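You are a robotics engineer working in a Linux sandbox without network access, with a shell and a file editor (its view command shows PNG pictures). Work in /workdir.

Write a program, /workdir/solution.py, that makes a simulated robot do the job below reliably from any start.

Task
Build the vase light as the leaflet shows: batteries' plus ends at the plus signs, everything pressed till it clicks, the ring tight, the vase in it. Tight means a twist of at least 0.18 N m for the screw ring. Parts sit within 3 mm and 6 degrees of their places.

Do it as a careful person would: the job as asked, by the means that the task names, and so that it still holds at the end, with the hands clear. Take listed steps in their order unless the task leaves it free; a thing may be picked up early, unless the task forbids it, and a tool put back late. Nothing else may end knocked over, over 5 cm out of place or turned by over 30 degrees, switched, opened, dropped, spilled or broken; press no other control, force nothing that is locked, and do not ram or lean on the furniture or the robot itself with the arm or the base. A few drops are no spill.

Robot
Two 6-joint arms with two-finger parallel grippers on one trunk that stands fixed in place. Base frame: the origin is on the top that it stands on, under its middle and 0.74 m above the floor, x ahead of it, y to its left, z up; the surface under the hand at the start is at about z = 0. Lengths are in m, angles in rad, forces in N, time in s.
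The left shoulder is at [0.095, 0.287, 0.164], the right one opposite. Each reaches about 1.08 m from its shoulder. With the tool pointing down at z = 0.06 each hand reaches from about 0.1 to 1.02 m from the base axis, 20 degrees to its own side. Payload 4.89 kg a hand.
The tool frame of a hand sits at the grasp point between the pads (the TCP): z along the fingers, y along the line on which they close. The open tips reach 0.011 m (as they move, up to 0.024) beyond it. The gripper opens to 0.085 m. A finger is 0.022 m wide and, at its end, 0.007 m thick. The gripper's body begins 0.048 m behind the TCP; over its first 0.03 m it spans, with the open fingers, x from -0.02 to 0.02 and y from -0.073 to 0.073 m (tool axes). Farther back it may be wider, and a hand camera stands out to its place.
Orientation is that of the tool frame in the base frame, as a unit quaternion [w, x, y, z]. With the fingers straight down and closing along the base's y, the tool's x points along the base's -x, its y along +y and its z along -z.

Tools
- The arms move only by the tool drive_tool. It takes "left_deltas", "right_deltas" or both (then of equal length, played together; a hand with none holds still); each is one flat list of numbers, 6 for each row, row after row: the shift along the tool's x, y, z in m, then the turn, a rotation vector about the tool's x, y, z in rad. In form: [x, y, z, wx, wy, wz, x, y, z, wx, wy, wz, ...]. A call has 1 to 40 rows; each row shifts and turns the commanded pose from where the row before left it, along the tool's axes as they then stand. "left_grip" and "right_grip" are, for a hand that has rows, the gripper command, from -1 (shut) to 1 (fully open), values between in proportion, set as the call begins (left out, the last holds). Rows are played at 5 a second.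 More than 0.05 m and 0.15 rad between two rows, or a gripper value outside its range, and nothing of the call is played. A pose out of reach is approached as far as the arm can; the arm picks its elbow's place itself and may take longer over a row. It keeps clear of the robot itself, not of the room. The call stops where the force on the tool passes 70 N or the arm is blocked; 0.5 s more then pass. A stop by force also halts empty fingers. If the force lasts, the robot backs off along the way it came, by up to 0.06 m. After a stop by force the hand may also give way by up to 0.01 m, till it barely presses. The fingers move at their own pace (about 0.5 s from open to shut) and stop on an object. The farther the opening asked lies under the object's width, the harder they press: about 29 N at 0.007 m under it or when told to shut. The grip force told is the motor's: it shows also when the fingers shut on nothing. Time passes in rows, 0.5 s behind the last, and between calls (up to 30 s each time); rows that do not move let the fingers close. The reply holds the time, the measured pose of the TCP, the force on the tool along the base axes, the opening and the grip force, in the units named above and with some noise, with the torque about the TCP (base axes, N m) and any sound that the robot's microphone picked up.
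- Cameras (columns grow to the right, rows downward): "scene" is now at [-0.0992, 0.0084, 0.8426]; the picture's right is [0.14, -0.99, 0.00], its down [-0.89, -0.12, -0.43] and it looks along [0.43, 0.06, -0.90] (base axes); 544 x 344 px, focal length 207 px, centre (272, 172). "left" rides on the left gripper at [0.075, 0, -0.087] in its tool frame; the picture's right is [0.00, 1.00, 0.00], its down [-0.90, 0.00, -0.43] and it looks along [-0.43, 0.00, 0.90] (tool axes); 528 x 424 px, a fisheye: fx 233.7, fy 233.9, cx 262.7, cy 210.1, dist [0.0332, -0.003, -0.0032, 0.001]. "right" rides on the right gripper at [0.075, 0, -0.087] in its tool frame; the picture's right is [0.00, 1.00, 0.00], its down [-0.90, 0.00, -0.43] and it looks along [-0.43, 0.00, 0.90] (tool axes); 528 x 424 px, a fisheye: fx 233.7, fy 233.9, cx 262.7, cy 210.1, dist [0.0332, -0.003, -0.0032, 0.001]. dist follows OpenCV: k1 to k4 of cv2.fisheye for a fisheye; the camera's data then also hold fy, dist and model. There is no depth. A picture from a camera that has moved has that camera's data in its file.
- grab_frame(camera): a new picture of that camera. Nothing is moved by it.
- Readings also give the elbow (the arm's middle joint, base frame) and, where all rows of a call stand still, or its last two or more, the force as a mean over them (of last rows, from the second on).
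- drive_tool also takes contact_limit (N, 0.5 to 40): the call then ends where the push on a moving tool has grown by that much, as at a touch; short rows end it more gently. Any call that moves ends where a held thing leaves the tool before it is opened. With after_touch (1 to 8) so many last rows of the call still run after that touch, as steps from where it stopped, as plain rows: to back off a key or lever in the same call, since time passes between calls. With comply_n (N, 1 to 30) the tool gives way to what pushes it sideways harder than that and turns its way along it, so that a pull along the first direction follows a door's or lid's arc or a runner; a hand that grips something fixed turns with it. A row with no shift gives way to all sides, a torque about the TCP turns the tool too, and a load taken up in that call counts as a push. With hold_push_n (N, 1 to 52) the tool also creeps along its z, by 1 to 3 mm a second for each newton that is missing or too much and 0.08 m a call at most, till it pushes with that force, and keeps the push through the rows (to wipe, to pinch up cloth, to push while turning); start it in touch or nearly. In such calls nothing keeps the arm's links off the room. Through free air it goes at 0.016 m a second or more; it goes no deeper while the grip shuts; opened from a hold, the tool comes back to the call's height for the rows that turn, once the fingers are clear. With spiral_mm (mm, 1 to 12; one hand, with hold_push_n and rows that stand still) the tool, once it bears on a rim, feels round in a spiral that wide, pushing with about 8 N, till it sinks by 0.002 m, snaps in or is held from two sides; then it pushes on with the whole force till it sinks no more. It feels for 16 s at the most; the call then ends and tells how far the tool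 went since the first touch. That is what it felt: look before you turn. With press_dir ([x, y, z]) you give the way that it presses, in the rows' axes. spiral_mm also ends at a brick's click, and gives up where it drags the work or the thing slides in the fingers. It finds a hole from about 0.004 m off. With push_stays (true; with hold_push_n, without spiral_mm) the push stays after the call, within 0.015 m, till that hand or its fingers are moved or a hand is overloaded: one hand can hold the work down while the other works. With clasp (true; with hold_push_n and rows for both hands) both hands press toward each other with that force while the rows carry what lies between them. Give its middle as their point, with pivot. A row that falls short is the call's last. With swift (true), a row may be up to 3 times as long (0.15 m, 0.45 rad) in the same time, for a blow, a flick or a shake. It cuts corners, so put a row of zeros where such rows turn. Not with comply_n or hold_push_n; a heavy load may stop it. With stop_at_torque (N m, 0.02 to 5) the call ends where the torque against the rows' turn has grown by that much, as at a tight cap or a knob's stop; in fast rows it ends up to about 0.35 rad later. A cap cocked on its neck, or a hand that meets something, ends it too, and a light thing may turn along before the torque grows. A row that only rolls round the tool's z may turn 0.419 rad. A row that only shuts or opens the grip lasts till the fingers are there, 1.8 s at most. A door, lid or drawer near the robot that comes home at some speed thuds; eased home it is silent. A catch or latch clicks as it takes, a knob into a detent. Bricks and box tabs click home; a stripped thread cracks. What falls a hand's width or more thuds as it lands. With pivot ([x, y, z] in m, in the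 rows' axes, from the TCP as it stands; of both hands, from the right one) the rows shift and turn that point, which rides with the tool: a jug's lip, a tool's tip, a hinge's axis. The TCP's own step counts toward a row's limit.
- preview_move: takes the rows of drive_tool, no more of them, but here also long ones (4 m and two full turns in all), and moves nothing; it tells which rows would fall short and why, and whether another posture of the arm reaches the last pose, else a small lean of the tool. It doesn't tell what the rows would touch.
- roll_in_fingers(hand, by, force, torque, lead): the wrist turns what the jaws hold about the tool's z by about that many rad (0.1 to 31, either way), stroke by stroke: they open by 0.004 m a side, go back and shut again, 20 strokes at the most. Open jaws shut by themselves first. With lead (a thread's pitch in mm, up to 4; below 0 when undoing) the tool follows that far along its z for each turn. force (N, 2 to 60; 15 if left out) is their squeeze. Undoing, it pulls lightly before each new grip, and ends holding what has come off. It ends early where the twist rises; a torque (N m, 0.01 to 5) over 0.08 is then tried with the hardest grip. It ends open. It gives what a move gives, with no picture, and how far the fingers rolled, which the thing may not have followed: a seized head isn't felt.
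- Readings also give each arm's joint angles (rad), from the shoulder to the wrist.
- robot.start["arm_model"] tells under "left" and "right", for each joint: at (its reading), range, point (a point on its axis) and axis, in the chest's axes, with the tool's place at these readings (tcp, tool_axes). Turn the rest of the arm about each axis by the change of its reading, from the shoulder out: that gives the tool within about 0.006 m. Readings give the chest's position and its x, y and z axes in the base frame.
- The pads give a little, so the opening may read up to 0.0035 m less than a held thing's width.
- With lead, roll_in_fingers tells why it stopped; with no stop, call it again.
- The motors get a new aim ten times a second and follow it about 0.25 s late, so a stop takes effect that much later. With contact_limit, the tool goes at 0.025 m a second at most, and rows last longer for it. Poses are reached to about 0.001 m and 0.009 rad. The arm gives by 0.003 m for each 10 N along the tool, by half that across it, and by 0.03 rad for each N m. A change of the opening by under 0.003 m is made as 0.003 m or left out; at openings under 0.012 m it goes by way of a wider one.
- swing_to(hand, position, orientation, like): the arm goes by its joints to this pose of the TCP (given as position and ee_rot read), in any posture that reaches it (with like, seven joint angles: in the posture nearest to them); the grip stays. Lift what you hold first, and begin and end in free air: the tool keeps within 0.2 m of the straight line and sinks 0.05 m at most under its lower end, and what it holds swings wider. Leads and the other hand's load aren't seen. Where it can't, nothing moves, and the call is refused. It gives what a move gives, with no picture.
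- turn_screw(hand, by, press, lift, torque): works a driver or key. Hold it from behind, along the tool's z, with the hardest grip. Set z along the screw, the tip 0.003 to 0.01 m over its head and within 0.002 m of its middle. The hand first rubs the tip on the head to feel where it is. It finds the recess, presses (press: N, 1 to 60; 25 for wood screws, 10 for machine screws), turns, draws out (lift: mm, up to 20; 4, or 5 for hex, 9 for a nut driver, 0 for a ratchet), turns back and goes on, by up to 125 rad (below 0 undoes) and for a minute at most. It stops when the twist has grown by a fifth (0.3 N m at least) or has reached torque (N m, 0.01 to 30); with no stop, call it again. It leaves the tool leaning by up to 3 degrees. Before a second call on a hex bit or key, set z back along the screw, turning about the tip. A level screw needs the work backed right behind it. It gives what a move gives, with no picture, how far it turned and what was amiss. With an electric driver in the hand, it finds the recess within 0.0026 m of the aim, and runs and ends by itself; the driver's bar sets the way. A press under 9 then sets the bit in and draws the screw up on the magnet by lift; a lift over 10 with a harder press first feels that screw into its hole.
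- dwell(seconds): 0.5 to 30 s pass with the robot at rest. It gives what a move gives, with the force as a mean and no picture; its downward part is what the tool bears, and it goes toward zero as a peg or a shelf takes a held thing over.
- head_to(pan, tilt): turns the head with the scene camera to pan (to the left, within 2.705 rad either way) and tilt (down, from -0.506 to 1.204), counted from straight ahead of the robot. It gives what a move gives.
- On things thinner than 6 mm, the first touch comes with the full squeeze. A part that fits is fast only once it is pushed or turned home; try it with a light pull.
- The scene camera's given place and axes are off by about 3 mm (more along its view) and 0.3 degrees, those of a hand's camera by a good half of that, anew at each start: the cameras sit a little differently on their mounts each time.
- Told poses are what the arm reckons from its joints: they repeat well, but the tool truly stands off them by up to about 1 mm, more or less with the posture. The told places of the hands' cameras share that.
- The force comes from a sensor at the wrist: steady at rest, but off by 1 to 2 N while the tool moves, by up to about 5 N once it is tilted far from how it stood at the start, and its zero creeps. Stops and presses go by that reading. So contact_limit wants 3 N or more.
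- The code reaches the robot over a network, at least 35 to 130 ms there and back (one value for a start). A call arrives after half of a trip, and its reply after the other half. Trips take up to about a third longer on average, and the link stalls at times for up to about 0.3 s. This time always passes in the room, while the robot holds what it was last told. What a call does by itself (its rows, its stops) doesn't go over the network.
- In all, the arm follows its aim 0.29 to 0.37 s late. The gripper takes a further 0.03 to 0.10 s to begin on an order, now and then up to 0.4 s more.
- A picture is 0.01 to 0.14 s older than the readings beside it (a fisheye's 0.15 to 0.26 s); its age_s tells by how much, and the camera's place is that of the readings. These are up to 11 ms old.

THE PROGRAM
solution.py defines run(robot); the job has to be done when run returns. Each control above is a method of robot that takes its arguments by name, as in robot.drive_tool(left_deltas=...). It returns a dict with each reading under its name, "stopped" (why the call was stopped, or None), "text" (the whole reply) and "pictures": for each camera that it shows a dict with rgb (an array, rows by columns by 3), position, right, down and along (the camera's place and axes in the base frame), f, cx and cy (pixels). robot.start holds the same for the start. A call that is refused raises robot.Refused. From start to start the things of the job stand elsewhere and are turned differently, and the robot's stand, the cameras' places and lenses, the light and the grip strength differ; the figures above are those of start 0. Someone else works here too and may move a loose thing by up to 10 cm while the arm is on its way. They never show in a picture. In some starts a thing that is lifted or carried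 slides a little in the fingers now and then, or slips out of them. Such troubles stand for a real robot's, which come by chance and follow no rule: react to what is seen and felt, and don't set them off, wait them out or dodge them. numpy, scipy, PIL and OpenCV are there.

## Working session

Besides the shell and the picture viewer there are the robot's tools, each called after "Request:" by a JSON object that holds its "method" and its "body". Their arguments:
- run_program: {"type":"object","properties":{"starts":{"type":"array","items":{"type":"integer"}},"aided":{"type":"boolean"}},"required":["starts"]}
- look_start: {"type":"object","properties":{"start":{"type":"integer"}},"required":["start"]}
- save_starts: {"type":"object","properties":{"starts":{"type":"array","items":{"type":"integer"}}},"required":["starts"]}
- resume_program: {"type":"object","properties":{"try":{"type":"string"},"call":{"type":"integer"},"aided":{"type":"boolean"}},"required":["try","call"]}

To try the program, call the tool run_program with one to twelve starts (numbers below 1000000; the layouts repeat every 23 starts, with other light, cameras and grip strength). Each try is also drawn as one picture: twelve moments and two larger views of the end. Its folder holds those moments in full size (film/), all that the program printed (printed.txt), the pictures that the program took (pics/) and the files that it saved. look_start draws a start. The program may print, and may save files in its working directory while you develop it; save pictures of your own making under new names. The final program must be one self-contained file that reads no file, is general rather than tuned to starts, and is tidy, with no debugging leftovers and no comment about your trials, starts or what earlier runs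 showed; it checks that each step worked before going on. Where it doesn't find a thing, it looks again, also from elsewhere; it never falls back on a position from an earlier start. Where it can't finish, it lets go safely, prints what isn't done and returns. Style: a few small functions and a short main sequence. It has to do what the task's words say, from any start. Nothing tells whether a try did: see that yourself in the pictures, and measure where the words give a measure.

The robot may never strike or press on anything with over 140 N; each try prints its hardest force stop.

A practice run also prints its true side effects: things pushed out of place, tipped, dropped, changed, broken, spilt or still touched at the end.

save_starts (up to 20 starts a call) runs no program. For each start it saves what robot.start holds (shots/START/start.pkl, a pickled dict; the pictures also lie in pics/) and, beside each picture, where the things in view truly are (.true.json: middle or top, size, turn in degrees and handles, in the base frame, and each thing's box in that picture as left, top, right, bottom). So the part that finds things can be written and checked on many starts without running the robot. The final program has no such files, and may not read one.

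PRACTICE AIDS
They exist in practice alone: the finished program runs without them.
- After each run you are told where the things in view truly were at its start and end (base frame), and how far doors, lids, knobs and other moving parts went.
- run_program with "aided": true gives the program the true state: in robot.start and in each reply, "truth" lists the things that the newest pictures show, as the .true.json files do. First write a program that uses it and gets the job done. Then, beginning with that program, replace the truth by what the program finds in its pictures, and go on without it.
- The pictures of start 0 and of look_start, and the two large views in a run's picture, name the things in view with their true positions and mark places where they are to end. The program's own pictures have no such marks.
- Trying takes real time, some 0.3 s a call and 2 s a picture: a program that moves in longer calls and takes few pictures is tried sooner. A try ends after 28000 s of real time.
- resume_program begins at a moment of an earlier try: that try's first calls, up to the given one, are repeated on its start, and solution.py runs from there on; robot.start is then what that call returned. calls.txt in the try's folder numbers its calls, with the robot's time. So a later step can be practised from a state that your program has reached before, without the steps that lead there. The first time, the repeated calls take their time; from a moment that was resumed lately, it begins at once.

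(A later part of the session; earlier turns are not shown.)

```bash
cd /workdir; cat src/a_head.py src/b_kit.py src/c_body.py
```

```text
"""Builds the vase light: batteries, cover, lamp puck, diffuser cap, screw ring, knob and vase.

The hands' cameras find each part by its colours and its outline. The arm that gets at it takes it, feels it
into its place and presses or screws it home. A part that was moved or has fallen is looked for anew.

Lengths are in m, angles in rad, forces in N. A pose is a 4 x 4 matrix in the base frame; a
thing's own frame lies under its middle, with x along its length.
"""
from copy import copy
from dataclasses import dataclass, replace
from functools import cache, cached_property, partial
from itertools import product

import cv2
import numpy as np
from numpy.linalg import inv, norm
from scipy.ndimage import map_coordinates
from scipy.sparse.csgraph import dijkstra
from scipy.spatial import ConvexHull
from scipy.spatial.distance import cdist
from scipy.spatial.transform import Rotation


class Trouble(Exception):
    """A step did not work."""


# ---------------------------------------------------------------------------- poses

RANDOM = np.random.default_rng(0)
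UP = np.array([0.0, 0.0, 1.0])
TOOL_DOWN = np.diag([-1.0, 1.0, -1.0, 1.0])


def frame(position, rotation):
    result = np.zeros(rotation.shape[:-2] + (4, 4))
    result[..., :3, :3], result[..., :3, 3], result[..., 3, 3] = rotation, position, 1.0
    return result


def pose(x=0.0, y=0.0, z=0.0, yaw=0.0, pitch=0.0):
    return frame([x, y, z], Rotation.from_euler("ZY", [yaw, pitch]).as_matrix())


def spins(count):
    return np.array([pose(yaw=yaw) for yaw in np.linspace(0, 2 * np.pi, count, endpoint=False)])


def transformed(by, points):
    return points @ np.swapaxes(by[..., :3, :3], -1, -2) + by[..., None, :3, 3]


def step_between(a, b):
    """The shift and the rotation vector that lead from pose a to pose b, along a's axes."""
    change = inv(a) @ b
    return np.concatenate([change[..., :3, 3], Rotation.from_matrix(change[..., :3, :3]).as_rotvec()], -1)


def stepped(a, step):
    return a @ frame(step[..., :3], Rotation.from_rotvec(step[..., 3:]).as_matrix())


def line(a, b, spacing=0.04):
    """Poses along the straight way from a to b, without a."""
    step = step_between(a, b)
    count = int(max(norm(step[:3]) / spacing, norm(step[3:]) / 0.14)) + 1
    return stepped(a, np.outer(np.arange(1, count + 1) / count, step))


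def apart(a, b):
    return norm(a[:2, 3] - b[:2, 3])

# ---------------------------------------------------------------------------- the kit

@dataclass(frozen=True)
class Part:
    name: str
    size: tuple             # length, width, height
    corner: float           # radius of the outline's corners
    grip_at: tuple          # where the TCP stands to hold it
    handle: tuple           # length and width of what the fingers close on
    seat: tuple = ()        # x, y, z and yaw of its place, in the plinth's frame
    rests: float = 0        # how high over its place it rests before it is pressed or screwed in
    tipped: float = 0       # 1 if it lies on its side, with x pointing to its top; 2 if it stands on its head

    @property
    def kind(self):
        return self.name.split()[-1]

    @property
    def clicks(self):
        return self.kind in ("battery", "cover", "puck", "knob")

    @property
    def is_round(self):
        return self.size[0] == self.size[1]

    @property
    def forms(self):
        """The part upright, and in each of the ways that it can lie after a fall."""
        return FORMS[self.name]

    def width_in(self, grip):
        return norm(grip[:2, 1] * self.handle)

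    def opening_for(self, grip):
        return self.width_in(grip) + 0.013

    def on(self, plinth):
        return plinth @ pose(*self.seat)

    def block(self, place):
        return place, self.size, self.corner


def tipped(part, quarters):
    """A round part after a fall by so many quarter turns."""
    width, _, height = part.size
    if quarters == 1:
        part = replace(part, size=(height, width, width), corner=0.003, handle=(height, width))
    return replace(part, grip_at=(0, 0, max(part.size[2], 0.031) / 2 + 0.016), tipped=quarters)


def turned_up(part, form):
    """The frame of a less tipped form in that of a fallen part."""
    return pose(z=part.size[2] / 2, pitch=(part.tipped - form.tipped) * np.pi / 2) @ pose(z=-form.size[2] / 2)


COLLAR, SHAFT, BAY = (0.062, 0.012), (0.012, -0.036), (-0.052, 0.012)
PLINTH = Part("plinth", (0.2, 0.11, 0.03), 0.008, (*COLLAR, 0.054), (0.051, 0.051))
# A battery's x points to its plus end.
BATTERY = Part("first battery", (0.05, 0.014, 0.014), 0, (0, 0, 0.028), (0.05, 0.014),
               (-0.068, 0.012, 0.012, np.pi / 2), 0.004)
SECOND_BATTERY = replace(BATTERY, name="second battery", seat=(-0.036, 0.012, 0.012, np.pi / 2))
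COVER = Part("battery cover", (0.086, 0.061, 0.019), 0.004, (0, 0, 0.032), (0.03, 0.014), (*BAY, 0.027), 0.0015)
PUCK = Part("lamp puck", (0.032, 0.032, 0.023), 0.016, (0, 0, 0.037), (0.032, 0.032), (*COLLAR, 0.03), 0.009)
CAP = Part("diffuser cap", (0.041, 0.041, 0.015), 0.0205, (0, 0, 0.026), (0.041, 0.041), (*COLLAR, 0.042))
RING = Part("screw ring", (0.056, 0.056, 0.032), 0.028, (0, 0, 0.028), (0.055, 0.055), (*COLLAR, 0.036), 0.004)
KNOB = Part("dimmer knob", (0.022, 0.022, 0.017), 0.011, (0, 0, 0.027), (0.021, 0.021), (*SHAFT, 0.03), 0.0015)
VASE = Part("vase", (0.056, 0.056, 0.115), 0.028, (0, 0, 0.11), (0.034, 0.034), (*COLLAR, 0.06))
STEPS = [BATTERY, SECOND_BATTERY, COVER, PUCK, CAP, RING, KNOB, VASE]
FORMS = {part.name: [part] for part in (PLINTH, BATTERY, SECOND_BATTERY)}
FORMS |= {part.name: [part, tipped(part, 1), tipped(part, 2)] for part in (PUCK, CAP, RING, KNOB)}
FORMS[COVER.name] = [COVER, replace(COVER, grip_at=(0, 0, 0.029), handle=COVER.size[:2], tipped=2)]
FORMS[VASE.name] = [VASE, replace(tipped(VASE, 1), grip_at=(-0.015, 0, 0.038))]
# Stood on its end and leaning over this far, the cover tips the right way up when it is let go.
LEANING_COVER = replace(COVER, size=(0.1, 0.061, 0.086), tipped=0.88)
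THREAD_PITCH, THREAD_ANGLE = 0.002, 4 * np.pi
IN_HOLDER = 0.008   # how high the batteries lie in their holder
ON_HOLDER = 0.011   # how high the holder is
ON_PLINTH = 0.009   # what lies higher than this lies on the plinth
LEAFLET_LEAN = pose(pitch=0.52)


# ---------------------------------------------------------------------------- the robot's shape

SIDE = {"left": 1, "right": -1}
UPPER_ARM, FOREARM, WRIST_STEP, WRIST_ASIDE, HAND_LENGTH = 0.425, 0.392, 0.1, 0.134, 0.242
FINGERTIPS = 0.024  # how far the shut fingers reach beyond the TCP
# Joints are counted as: heading, lift, elbow, and the hand's pitch, tilt and roll.
JOINT_LOW = np.array([-2.9, -1.5, 0.3, -1.0, -1.0, -2.9])
JOINT_HIGH = np.array([2.9, 1.8, 2.73, 1.0, 1.0, 2.9])
JOINT_COST = np.array([1.0, 0.8, 0.6, 0.5, 0.5, 0.3])
# Groups of an arm's spheres.
COLUMN, TRUNK, LINKS, WRIST, HAND = slice(0, 3), slice(0, 13), slice(3, 31), slice(20, 35), slice(24, None)


def shoulder_of(hand):
    return np.array([0.06, 0.42 * SIDE[hand], 0.164])


def joints_at(hand, tools):
    """The joints, elbow up, that reach these poses of the TCP; NaN where there are none."""
    wrist = tools[..., :3, 3] - HAND_LENGTH * tools[..., :3, 2] - shoulder_of(hand)
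    with np.errstate(invalid="ignore"):
        out = np.sqrt(wrist[..., 0] ** 2 + wrist[..., 1] ** 2 - WRIST_ASIDE ** 2)
        heading = np.angle((wrist[..., 0] + 1j * wrist[..., 1]) * (np.nan_to_num(out) + 1j * SIDE[hand] * WRIST_ASIDE))
        turned = Rotation.from_euler("z", -heading) * Rotation.from_matrix((tools @ TOOL_DOWN)[..., :3, :3])
        pitch, tilt, roll = turned.as_euler("YXZ").T
        ahead, above = out - WRIST_STEP * np.cos(pitch), wrist[..., 2] + WRIST_STEP * np.sin(pitch)
        elbow = np.arccos((ahead ** 2 + above ** 2 - UPPER_ARM ** 2 - FOREARM ** 2) / (2 * UPPER_ARM * FOREARM))
    lift = np.arctan2(ahead, above) - np.arctan2(FOREARM * np.sin(elbow), UPPER_ARM + FOREARM * np.cos(elbow))
    return np.stack([heading, lift, elbow, pitch, tilt, roll], -1)


def hand_spheres(opening, load):
    """Rows of x, y, z and radius that cover the gripper, its camera and its load, in the tool's frame."""
    spheres = [(0, 0, z, 0.042) for z in (-0.26, -0.22, -0.18, -0.14, -0.1)]
    spheres += [(0.075, 0, -0.1, 0.028), (0.04, 0, -0.115, 0.025), (-0.04, 0, -0.125, 0.025)]
    for side in (-1, 1):
        pad = side * opening / 2
        spheres += [(0, side * 0.052, -0.064, 0.022), (0, pad + side * 0.016, -0.035, 0.018),
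                    (0, pad + side * 0.004, -0.008, 0.013), (0, pad + side * 0.002, 0.012, 0.012)]
    if load:
        radius = max(load.size[:2]) / 2
        spheres += [(0, 0, load.grip_at[2] - share * load.size[2], radius) for share in (0.3, 0.6)]
    return np.array(spheres)


def arm_shape(hand, joints, opening=0.085, load=None):
    """For each row of joints: the TCP's pose, and spheres that cover the whole arm."""
    heading, lift, elbow, pitch = (joints[:, i, None] for i in range(4))
    ahead = np.hstack([np.cos(heading), np.sin(heading), 0 * heading])
    inward = SIDE[hand] * np.cross(ahead, UP)
    shoulder = shoulder_of(hand) + 0 * ahead
    bend = shoulder + UPPER_ARM * (ahead * np.sin(lift) + UP * np.cos(lift))
    wrist = bend + FOREARM * (ahead * np.sin(lift + elbow) + UP * np.cos(lift + elbow))
    knee = wrist + WRIST_ASIDE * inward
    flange = knee + WRIST_STEP * (ahead * np.cos(pitch) - UP * np.sin(pitch))
    turned = Rotation.from_euler("z", joints[:, 0]) * Rotation.from_euler("YXZ", joints[:, 3:])
    axes = turned.as_matrix() @ TOOL_DOWN[:3, :3]
    tools = frame(flange + HAND_LENGTH * axes[..., 2], axes)
    links = [(shoulder - 0.13 * UP, shoulder, 0.064, 3),
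             (shoulder + 0.05 * inward, shoulder + 0.158 * inward, 0.06, 3),
             (shoulder + 0.138 * inward, bend + 0.138 * inward, 0.054, 7),
             (bend + 0.03 * inward, bend + 0.16 * inward, 0.06, 3),
             (bend, wrist + 0.09 * (wrist - bend), 0.043, 8),
             (wrist - 0.03 * inward, knee, 0.042, 4),
             (knee, flange, 0.042, 3)]
    covers = hand_spheres(opening, load)
    centres = [np.linspace(a, b, count, axis=1) for a, b, _, count in links] + [transformed(tools, covers[:, :3])]
    radii = np.concatenate([[radius] * count for *_, radius, count in links] + [covers[:, 3]])
    return tools, np.dstack([np.hstack(centres), np.tile(radii, (len(joints), 1))])


def gap_to_spheres(spheres, others):
    """For each set of spheres, the smallest gap to the others (one set for all, or one for each)."""
    a, b = spheres[..., :3], others[..., :3]
    squared = (a * a).sum(-1)[..., None] + (b * b).sum(-1)[..., None, :] - 2 * a @ np.swapaxes(b, -1, -2)
    return (np.sqrt(np.abs(squared)) - spheres[..., 3, None] - others[..., None, :, 3]).min((-1, -2))


def gap_to_blocks(spheres, blocks):
    """The same for blocks, each given by the pose of its foot, its size and its corner radius."""
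    gap = np.full(len(spheres), np.inf)
    for foot, size, corner in blocks:
        half = np.array(size) / 2
        outside = np.abs(transformed(inv(foot), spheres[..., :3]) - half * UP) - half + [corner, corner, 0]
        sideways = norm(np.maximum(outside[..., :2], 0), axis=-1) - corner
        distance = np.hypot(np.maximum(sideways, 0), np.maximum(outside[..., 2], 0))
        gap = np.minimum(gap, (distance - spheres[..., 3]).min(-1))
    return gap


CAMERA_POST = [(pose(), (0.095, 0.095, 0.09), 0.047),
               (pose(-0.025, 0, 0.085), (0.2, 0.056, 0.018), 0.0),
               (pose(0, 0, 0.1, pitch=-0.24), (0.05, 0.04, 0.28), 0.02),
               (pose(-0.07, 0, 0.35, pitch=-0.1), (0.07, 0.05, 0.6), 0.025)]
```

```bash
cd /workdir; cat src/d_see.py
```

```text
# ---------------------------------------------------------------------------- how things look

# The middle and the spread of each colour, as logarithms of brightness, red/green and green/blue over the table's.
COLOURS = {"wood": ((-0.1, 0.0, 0.0), (0.3, 0.035, 0.05)),
           "walnut": ((-0.6, 0.06, -0.11), (0.35, 0.05, 0.055)),
           "grey": ((-0.5, -0.17, -0.29), (0.7, 0.06, 0.08)),
           "slate": ((-0.9, -0.17, -0.31), (0.3, 0.05, 0.07)),
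           "dark": ((-0.8, -0.05, -0.1), (0.35, 0.2, 0.25)),
           "shade": ((-0.3, -0.14, -0.24), (0.2, 0.05, 0.07)),
           "white": ((0.35, -0.15, -0.27), (0.25, 0.04, 0.06)),
           "cream": ((0.25, -0.11, -0.17), (0.18, 0.03, 0.045)),
           "yellow": ((0.34, 0.01, 0.8), (0.2, 0.06, 0.35)),
           "brass": ((-0.35, 0.12, 0.85), (0.5, 0.07, 0.32)),
           "orange": ((-0.08, 0.43, 0.62), (0.25, 0.13, 0.42)),
           "green": ((-0.3, -0.85, -0.05), (0.5, 0.25, 0.15))}


def slab(length, width, corner, *heights, at=(0, 0)):
    """Points round a rectangle with rounded corners, at each of the heights."""
    angles = (np.arange(48) + 0.5) * np.pi / 24
    ways = np.c_[np.cos(angles), np.sin(angles)]
    outline = corner * ways + np.sign(ways) * [length / 2 - corner, width / 2 - corner] + at
    return np.vstack([np.insert(outline, 2, z, axis=1) for z in heights])


def lathe(*profile, at=(0, 0)):
    """Points on a round body, given by pairs of radius and height."""
    return np.vstack([slab(2 * radius, 2 * radius, radius, z, at=at) for radius, z in profile])


def block_solid(foot, size, corner, margin=0.0):
    return transformed(foot, slab(size[0] + margin, size[1] + margin, corner, *np.linspace(-margin, size[2], 5)))


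def rod(start, end):
    """The upper half of a stretch of a battery."""
    points = transformed(pose(z=0.007, pitch=np.pi / 2), lathe((0.0069, start), (0.0069, end)))
    return points[points[:, 2] > 0.0045]


VASE_BODY = lathe((0.0222, 0.016), (0.0262, 0.028), (0.0282, 0.04), (0.0277, 0.048), (0.0245, 0.06), (0.0186, 0.075),
                  (0.012, 0.099))
# A shape is a list of convex solids, each with its colour if it has a sure one.
SHAPES = {
    "plinth": [("walnut", slab(0.1992, 0.1096, 0.008, 0.0, 0.029)),
               ("grey", slab(0.08, 0.0537, 0, 0.029, at=BAY)),
               (None, lathe((0.0229, 0.029), (0.0229, 0.0402), at=COLLAR)),
               (None, lathe((0.0172, 0.0402), at=COLLAR))],
    "battery": [("green", rod(-0.0244, 0.0085)), ("white", rod(0.0085, 0.0228))],
    "cover": [("slate", slab(0.0854, 0.0608, 0.004, 0.0052))],
    "puck": [("white", lathe((0.0158, 0.021))), ("yellow", lathe((0.0067, 0.0228)))],
    "cap": [("white", lathe((0.0204, 0.0), (0.0204, 0.014)))],
    "ring": [("brass", lathe((0.0272, 0.0), (0.0272, 0.0316))), (None, lathe((0.0134, 0.0225)))],
    "knob": [("cream", lathe((0.0109, 0.0), (0.0108, 0.0119), (0.0086, 0.0148)))],
    "vase": [("orange", VASE_BODY)],
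}
# Where a part looks different after a fall: by its kind and by how it is tipped.
SHAPES |= {
    ("cover", 2): [("slate", slab(0.0854, 0.0608, 0.004, 0.0045))],
    ("puck", 1): [("grey", lathe((0.0158, 0.0), (0.0158, 0.021)))],
    ("puck", 2): [("grey", lathe((0.0158, 0.0)))],
    ("cap", 2): [("shade", lathe((0.0204, 0.0), (0.0204, 0.014)))],
    ("ring", 1): SHAPES["ring"][:1],
    ("knob", 2): SHAPES["knob"] + [("dark", lathe((0.0031, 0.0)))],
}
# What a match with the upturned shape counts against one with the upright shape, which has the same outline.
UPTURNED_WEIGHT = {"cover": 1.0, "puck": 0.85, "cap": 1.7, "ring": 1.03, "knob": 2.4}
OPEN_FINGERS = [np.vstack([slab(0.0198, 0.0068, 0, -0.0261, 0.0098, at=(0, side * 0.0453)),
                           [[0.0099, side * 0.0535, z] for z in (-0.0261, -0.0037)]]) for side in (-1, 1)]
BALL = lathe(*[(np.cos(angle), np.sin(angle)) for angle in np.linspace(-1.4, 1.4, 9)])[::3]


def gripper_solids(opening):
    fingers = [slab(0.025, 0.15, 0, -0.05, 0.024, at=(0, side * (opening / 2 + 0.0745))) for side in (-1, 1)]
    return [slab(0.044, 0.2, 0, -0.06, -0.047), *fingers]


def solids_of(part):
    solids = SHAPES.get((part.kind, part.tipped), SHAPES[part.kind])
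    return [(colour, transformed(turned_up(part, part.forms[0]), points)) for colour, points in solids]


def shapes_of(part, fitted=()):
    """The solids of a part, and those of each part fitted on it."""
    placed = [(part, pose())] + [(other, pose(*other.seat)) for other in fitted if other.kind != "battery"]
    return [[transformed(place, points) for _, points in solids_of(each)] for each, place in placed]


@cache
def marks_of(part):
    """For each of a part's colours, points that show it from above; the last ones lie on the table round it."""
    solids = solids_of(part)
    height = solids[0][1][:, 2].max()
    margin = 0.004 + 0.35 * height
    spots = RANDOM.uniform(-1, 1, (30000, 2)) * (np.array(part.size[:2]) / 2 + 2 * margin)
    sides = [ConvexHull(points[:, :2]).equations.T for _, points in solids]
    inside = np.array([-(np.insert(spots, 2, 1, axis=1) @ lines).max(1) for lines in sides])
    marks = [(colour, spots[(inside[k] > 0.002) & (inside[k + 1:] < -0.003).all(0)], np.percentile(points[:, 2], 75))
             for k, (colour, points) in enumerate(solids) if colour]
    marks.append(("wood", spots[abs(inside.max(0) + margin) < 0.001], height / 2))
    return [(colour, np.insert(chosen[:40], 2, z, axis=1)) for colour, chosen, z in marks]


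# ---------------------------------------------------------------------------- pictures

CELL = 0.005
TABLE_GRID = np.insert(np.dstack(np.mgrid[-0.5:1.1:CELL, -1.0:1.3:CELL]), 2, 0.0, axis=2)


def cells_of(points):
    return tuple(np.round((points[..., :2] - TABLE_GRID[0, 0, :2]) / CELL).astype(int).T)


def blurred(image, sigma):
    return cv2.GaussianBlur(image.astype(np.float32), (0, 0), sigma)


def told_camera(shot):
    axes = np.array([shot["right"], shot["down"], shot["along"]]).T
    return frame(shot["position"], Rotation.from_matrix(axes).as_matrix())


class Picture:
    """One picture, with the camera's pose and a mask of the pixels that none of the screening solids covers."""

    def __init__(self, shot, camera, screens=()):
        self.shot, self.camera = shot, camera
        self.rgb = blurred(shot["rgb"], 0.7)
        rows, columns = np.indices(self.rgb.shape[:2])
        self.open = np.float32(np.hypot(columns - shot["cx"], rows - shot["cy"]) < (255 if "dist" in shot else np.inf))
        for points in screens:
            self.hide(self.open, points)

    def pixels(self, points):
        x, y, z = np.moveaxis(transformed(inv(self.camera), points), -1, 0)
        shot = self.shot
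        if "dist" in shot:
            angle = np.minimum(np.arctan2(np.hypot(x, y), z), 1.7)
            scale = angle * np.polyval([*shot["dist"][::-1], 1], angle ** 2) / (np.hypot(x, y) + 1e-12)
        else:
            scale = 1 / np.maximum(z, 0.01)
        focal = [shot["f"], shot.get("fy", shot["f"])]
        return np.stack([x * scale, y * scale], -1) * focal + [shot["cx"] - 0.5, shot["cy"] - 0.5]

    def sample(self, image, points):
        """The image's values where these points (rows by columns by 3) appear; 0 outside of it."""
        return cv2.remap(image, self.pixels(points).astype(np.float32), None, cv2.INTER_LINEAR)

    def outline(self, points):
        """Points on a convex solid, a few pixels apart, that make its outline in this picture."""
        sights = points - self.camera[:3, 3]
        middle = (sights / norm(sights, axis=1)[:, None]).mean(0)
        flat = sights @ np.linalg.svd(middle[None])[2][1:].T / np.maximum(sights @ middle, 1e-4)[:, None]
        hull = cv2.convexHull(np.float32(flat), returnPoints=False)[:, 0]
        corners = points[np.append(hull, hull[0])]
        along = np.append(0, np.cumsum(norm(np.diff(self.pixels(corners), axis=0), axis=1)))
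        stops = np.linspace(0, along[-1], int(np.clip(along[-1] / 3, 16, 300)), endpoint=False)
        return np.stack([np.interp(stops, along, axis) for axis in corners.T], -1)

    def hide(self, mask, points):
        points = points[transformed(inv(self.camera), points)[:, 2] > 0.01]
        if len(points) > 8:
            cv2.fillPoly(mask, [np.int32(np.round(self.pixels(self.outline(points)).clip(-5000, 5000)))], 0)

    def without(self, solids):
        """The same picture with these solids screening it, too."""
        other = copy(self)
        other.open = self.open.copy()
        for points in solids:
            self.hide(other.open, points)
        return other

    @cached_property
    def shows(self):
        """For each colour, how well each pixel agrees with it; light and cast are taken from the bare table nearby."""
        red, green, blue = np.log(blurred(self.shot["rgb"], 1.0) + 4).transpose(2, 0, 1)
        colour = np.dstack([(red + green) / 2, red - green, green - blue])
        nearby = norm(TABLE_GRID - self.camera[:3, 3] * [1, 1, 0], axis=2) < 0.2 + 0.6 * self.camera[2, 3]
        below = self.sample(colour, TABLE_GRID)[nearby & (self.sample(self.open, TABLE_GRID) == 1)]
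        warm = below[below[:, 1:].sum(1) > np.percentile(below[:, 1:].sum(1), 80) - 0.15]
        local = typical = np.median(warm[warm[:, 0] > np.percentile(warm[:, 0], 70) - 0.4], axis=0)
        for spread in ([0.6, 0.1, 0.13], [0.35, 0.08, 0.11]):
            wood = (norm((colour - local) / spread, axis=2) < 1) * self.open
            weighted = np.dstack([colour, self.open]) * wood[..., None]
            small = cv2.resize(weighted, None, fx=0.125, fy=0.125, interpolation=cv2.INTER_AREA)
            small = blurred(small, 2.5) + 0.05 * blurred(small, 8) + 1e-4 * np.append(typical, 1)
            local = cv2.resize(small[..., :3] / small[..., 3:], wood.shape[::-1])
        return {name: np.float32(1 / (1 + (norm((colour - local - middle) / spread, axis=2) / 2) ** 6))
                for name, (middle, spread) in COLOURS.items()}

    def map_of(self, colour, height=0.0):
        return self.sample(self.shows[colour] * self.open, TABLE_GRID + height * UP)

    def likeness(self, marks, places):
        """How well the picture agrees with the marks at each pose, from 0 to 1; what is hidden counts half."""
        scores = []
        for colour, points in marks:
            image = np.dstack([self.shows[colour] * self.open, self.open])
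            shown, free = np.vstack([self.sample(image, transformed(some, points)).mean(1)
                                     for some in np.array_split(places, len(places) // 20000 + 1)]).T
            scores.append((shown + 0.04) / (free + 0.08))
        return np.prod(scores, 0) ** (1 / len(marks))

    def in_view(self, part, place):
        """The share of the part's marks that are open to view, if the camera looks down on it."""
        marks = transformed(place, np.vstack([points for _, points in marks_at(part, place[2, 3])]))
        return self.sample(self.open, marks[None]).mean() * (apart(place, self.camera) < self.camera[2, 3])

    def centred(self, colour, points, place, steps):
        """The pose, one of the steps away, at which the solid's outline best fences in its colour."""
        image = self.shows[colour] * self.open
        rim = transformed(inv(place), self.outline(transformed(place, points)))
        outward = 0.003 * (rim - points.mean(0)) / norm(rim - points.mean(0), axis=1)[:, None]
        inner, outer = (self.sample(image, transformed(place @ steps, rim + way * outward)).mean(1) for way in (-1, 1))
        return place @ steps[np.argmax(inner - outer > (inner - outer).max() - 0.01)]

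    def edges_near(self, points, free, reach):
        """For a solid's outline where it is free: rows of its point, the edge's pixel, normal and steepness."""
        ring = self.outline(points)
        at = self.pixels(ring)
        normals = (np.roll(at, 1, 0) - np.roll(at, -1, 0))[:, ::-1] * [1, -1]
        normals /= norm(normals, axis=1)[:, None] + 1e-9
        offsets = np.arange(-reach, reach + 0.1, 0.2)
        across = (at[:, None] + offsets[:, None] * normals[:, None]).T[::-1]
        profile = np.stack([map_coordinates(self.rgb[..., c], across, prefilter=False) for c in range(3)], -1)
        slope = np.gradient(profile, offsets, axis=0)
        change = np.dstack([np.cross(profile, slope) / norm(profile.mean(0) + 1, axis=1)[:, None], 0.2 * slope])
        steep = norm(np.roll(change, 1, 1) + change + np.roll(change, -1, 1), axis=2)   # hue counts, shading hardly
        best = offsets[np.argmax(steep * np.exp(-0.1 * (offsets[:, None] / reach) ** 2), 0)]
        at_foot = ring[:, 2] < points[:, 2].min() + 0.1 * np.ptp(points[:, 2]) - 1e-4   # shadows blur the edge there
        rows = np.c_[ring, at + best[:, None] * normals, normals, steep.max(0) * (abs(best) < reach - 0.1)]
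        return rows[~at_foot & map_coordinates(free, across, order=0).all(0)]

    def match_edges(self, shapes, place, reach):
        """The same for shapes at this pose, of which the later ones hide the earlier ones."""
        free, found = self.open.copy(), []
        for shape in reversed(shapes):
            found += [self.edges_near(transformed(place, points), free, reach) for points in shape]
            self.hide(free, transformed(place, np.vstack(shape)))
        return np.vstack(found)

    def fit(self, shapes, place, give):
        """Steps the pose, each way by about give, till the outlines lie on edges; also gives the share that does."""
        ways = np.diag(give)[np.array(give) > 0]
        values, unit = np.zeros(len(ways)), np.eye(len(ways))
        for reach in (7, 4, 2):
            matched_at = stepped(place, values @ ways)
            edges = self.match_edges(shapes, matched_at, reach)
            is_edge = edges[:, 7] > 2

            def misses(values):
                points = transformed(stepped(place, values @ ways) @ inv(matched_at), edges[:, :3])
                return ((self.pixels(points) - edges[:, 3:5]) * edges[:, 5:7]).sum(1)

            slopes = np.array([misses(values + 0.01 * one) - misses(values) for one in unit]) / 0.01
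            for _ in range(5):
                miss = misses(values)
                weighted = slopes * is_edge / (1 + (4 * miss / reach) ** 2)
                values = values - np.linalg.solve(weighted @ slopes.T + unit, weighted @ miss + values)
        return stepped(place, values @ ways), (is_edge & (abs(misses(values)) < 1)).sum() / max(len(edges), 12)


@cache
def nudges(turn):
    """Small steps on the table, the smallest first."""
    shifts = np.linspace(-0.012, 0.012, 11)
    yaws = np.unique(np.linspace(-turn, turn, 7))
    grid = sorted(product(shifts, shifts, yaws), key=lambda step: norm(np.multiply(step, [1, 1, 0.05])))
    return np.array([pose(x, y, yaw=yaw) for x, y, yaw in grid])


def candidates(spots, turns):
    return (frame(spots, np.tile(np.eye(3), (len(spots), 1, 1)))[:, None] @ turns).reshape(-1, 4, 4)


def sureness(find):
    return find[0]


def marks_at(part, height):
    return marks_of(part)[:-1] if height > ON_PLINTH else marks_of(part)


def find_part(picture, part, guess, fitted=()):
    """How sure the picture is, from 0 to 1, that the part stands near the guess, and its pose there."""
    shapes, marks = shapes_of(part, fitted), marks_at(part, guess[2, 3])
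    raised, turn = guess[2, 3] > ON_PLINTH, 0 if part.is_round else 0.12
    finds = []
    for place in (guess.copy(), picture.centred(*solids_of(part)[0], guess, nudges(turn))):
        if part.kind == "battery" and not raised and picture.camera[2, 3] < 0.2:  # in its holder, or on the table
            height = picture.fit(shapes, place, [0.004, 0.004, 0.004, 0, 0, turn])[0][2, 3]
            place[2, 3] = IN_HOLDER * (height > IN_HOLDER / 2)
        place, support = picture.fit(shapes, place, [0.004, 0.004, 0.003 * raised, 0, 0, turn])
        finds.append((support * picture.likeness(marks, place[None])[0], place))
    return max(finds, key=sureness)


def find_form(picture, part, guesses):
    """Like find_part, from close above, for a part that may lie any way up; also gives its form."""
    finds = [(*find_part(picture, form, guess @ turn), form)
             for guess in guesses for form in part.forms for turn in spins(1 if form.is_round else 12)]
    return max(finds, key=lambda find: find[0] * UPTURNED_WEIGHT[part.kind] ** (find[2].tipped == 2)
               + 0.04 * (find[2] == part and abs(step_between(guesses[0], find[1])[5]) < 1))


def best_guess(picture, part, height, taken):
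    """Where at this height under the camera, outside of the taken blocks, the part's colours show best; or None."""
    marks = marks_at(part, height)
    shown = blurred(picture.map_of(marks[0][0], height + marks[0][1][0, 2]), 0.2 * part.size[1] / CELL) > 0.25
    lies_on = "walnut" if height > ON_PLINTH else "wood"
    ground = blurred(picture.map_of(lies_on, height), 0.6 * part.size[0] / CELL) > 0.2
    steeply = norm(TABLE_GRID[..., :2] - picture.camera[:2, 3], axis=2) < 0.9 * picture.camera[2, 3]
    stride = 1 if part.size[0] < 0.06 else 2
    spots = TABLE_GRID[::stride, ::stride][(shown & ground & steeply)[::stride, ::stride]] + height * UP
    spots = spots[gap_to_blocks(np.insert(spots + 0.005 * UP, 3, 0, axis=1)[:, None], taken) > 0.003]
    if len(spots):
        tries = candidates(spots, spins(1 if part.is_round else 36))
        scores = picture.likeness(marks, tries)
        if scores.max() > 0.5:
            return tries[scores.argmax()]
    return None


def find_load(picture, part, tool, held):
    """The pose of a held part in the tool's frame, now that it may have slid down or, if it is the vase, tipped."""
    shapes = [[transformed(held, points) for points in shapes_of(part)[0]]]
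    slides = np.arange(part.grip_at[2], part.size[2] + FINGERTIPS - 0.004, 0.005) - held[2, 3]
    fits = [picture.fit(shapes, tool @ pose(z=z), [0.0005, 0, 0.004, 0.04 * (part == VASE), 0, 0]) for z in slides]
    moved, support = max(fits, key=lambda fit: fit[1] - 0.1 * (abs(step_between(tool, fit[0])[2]) > 0.0025))
    step = step_between(tool, moved)
    return stepped(pose(), step * (abs(step) > [1, 1, 0.0025, 0.012, 1, 1]) * (support > 0.58)) @ held


def find_table(picture):
    """The pose of the table's far left corner; x points away from the robot, y to the left."""
    wood = np.uint8(picture.map_of("wood") > 0.5)
    wood = cv2.morphologyEx(cv2.medianBlur(wood, 3), cv2.MORPH_OPEN, np.ones((9, 9), np.uint8))
    _, labels, stats, _ = cv2.connectedComponentsWithStats(wood)
    points = TABLE_GRID[(stats[labels, cv2.CC_STAT_AREA] > 800) & (wood > 0)][::5, :2]
    if len(points) < 1000:
        raise Trouble("the table is not seen")
    yaws = np.radians(np.arange(-70, 70, 0.5))
    yaw = yaws[np.argmin([np.ptp(points @ [np.cos(yaw), np.sin(yaw)]) for yaw in yaws])]
    return pose(yaw=yaw) @ pose(*(points @ pose(yaw=yaw)[:2, :2]).max(0))


def find_leaflet(picture, table):
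    """The pose of the middle of the leaflet's foot, x pointing to its back."""
    def on_sheet(across, up):
        return transformed(LEAFLET_LEAN, np.array([[0, y, z] for y in across for z in up]))

    along = np.linspace(-0.2, 0.2, 30)
    marks = [("white", on_sheet(along, [0.01])), ("white", on_sheet([-0.203, 0.203], np.linspace(0.01, 0.2, 12))),
             ("wood", on_sheet(along, [-0.015])), ("wood", on_sheet([-0.226, 0.226], np.linspace(-0.01, 0.06, 8)))]
    at_foot = (blurred(picture.map_of("white"), 3) > 0.15) & (blurred(picture.map_of("wood"), 3) > 0.2)
    turns = np.array([frame([0, 0, 0], table[:3, :3]) @ pose(yaw=yaw) for yaw in np.linspace(-0.5, 0.5, 21)])
    tries = candidates(TABLE_GRID[::2, ::2][at_foot[::2, ::2]], turns)
    scores = picture.likeness(marks, tries)
    if scores.max() < 0.5:
        raise Trouble("the leaflet is not seen")
    return tries[scores.argmax()]


def find_mount(shot, told):
    """How sure the picture is of where the open fingers show, and from that the camera's pose in the tool's frame."""
    picture = Picture(shot, np.eye(4))
    fingers = [transformed(inv(told), points) for points in OPEN_FINGERS]
    fits = [picture.fit([fingers], pose(0, y, z), [0.001, 0.001, 0.002, 0.002, 0.002, 0.002])
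            for y, z in [(0, 0), (-0.002, 0), (0.002, 0), (0, -0.003), (0, 0.003)]]
    step, support = max(fits, key=lambda fit: fit[1])
    return support, told @ inv(step)
```

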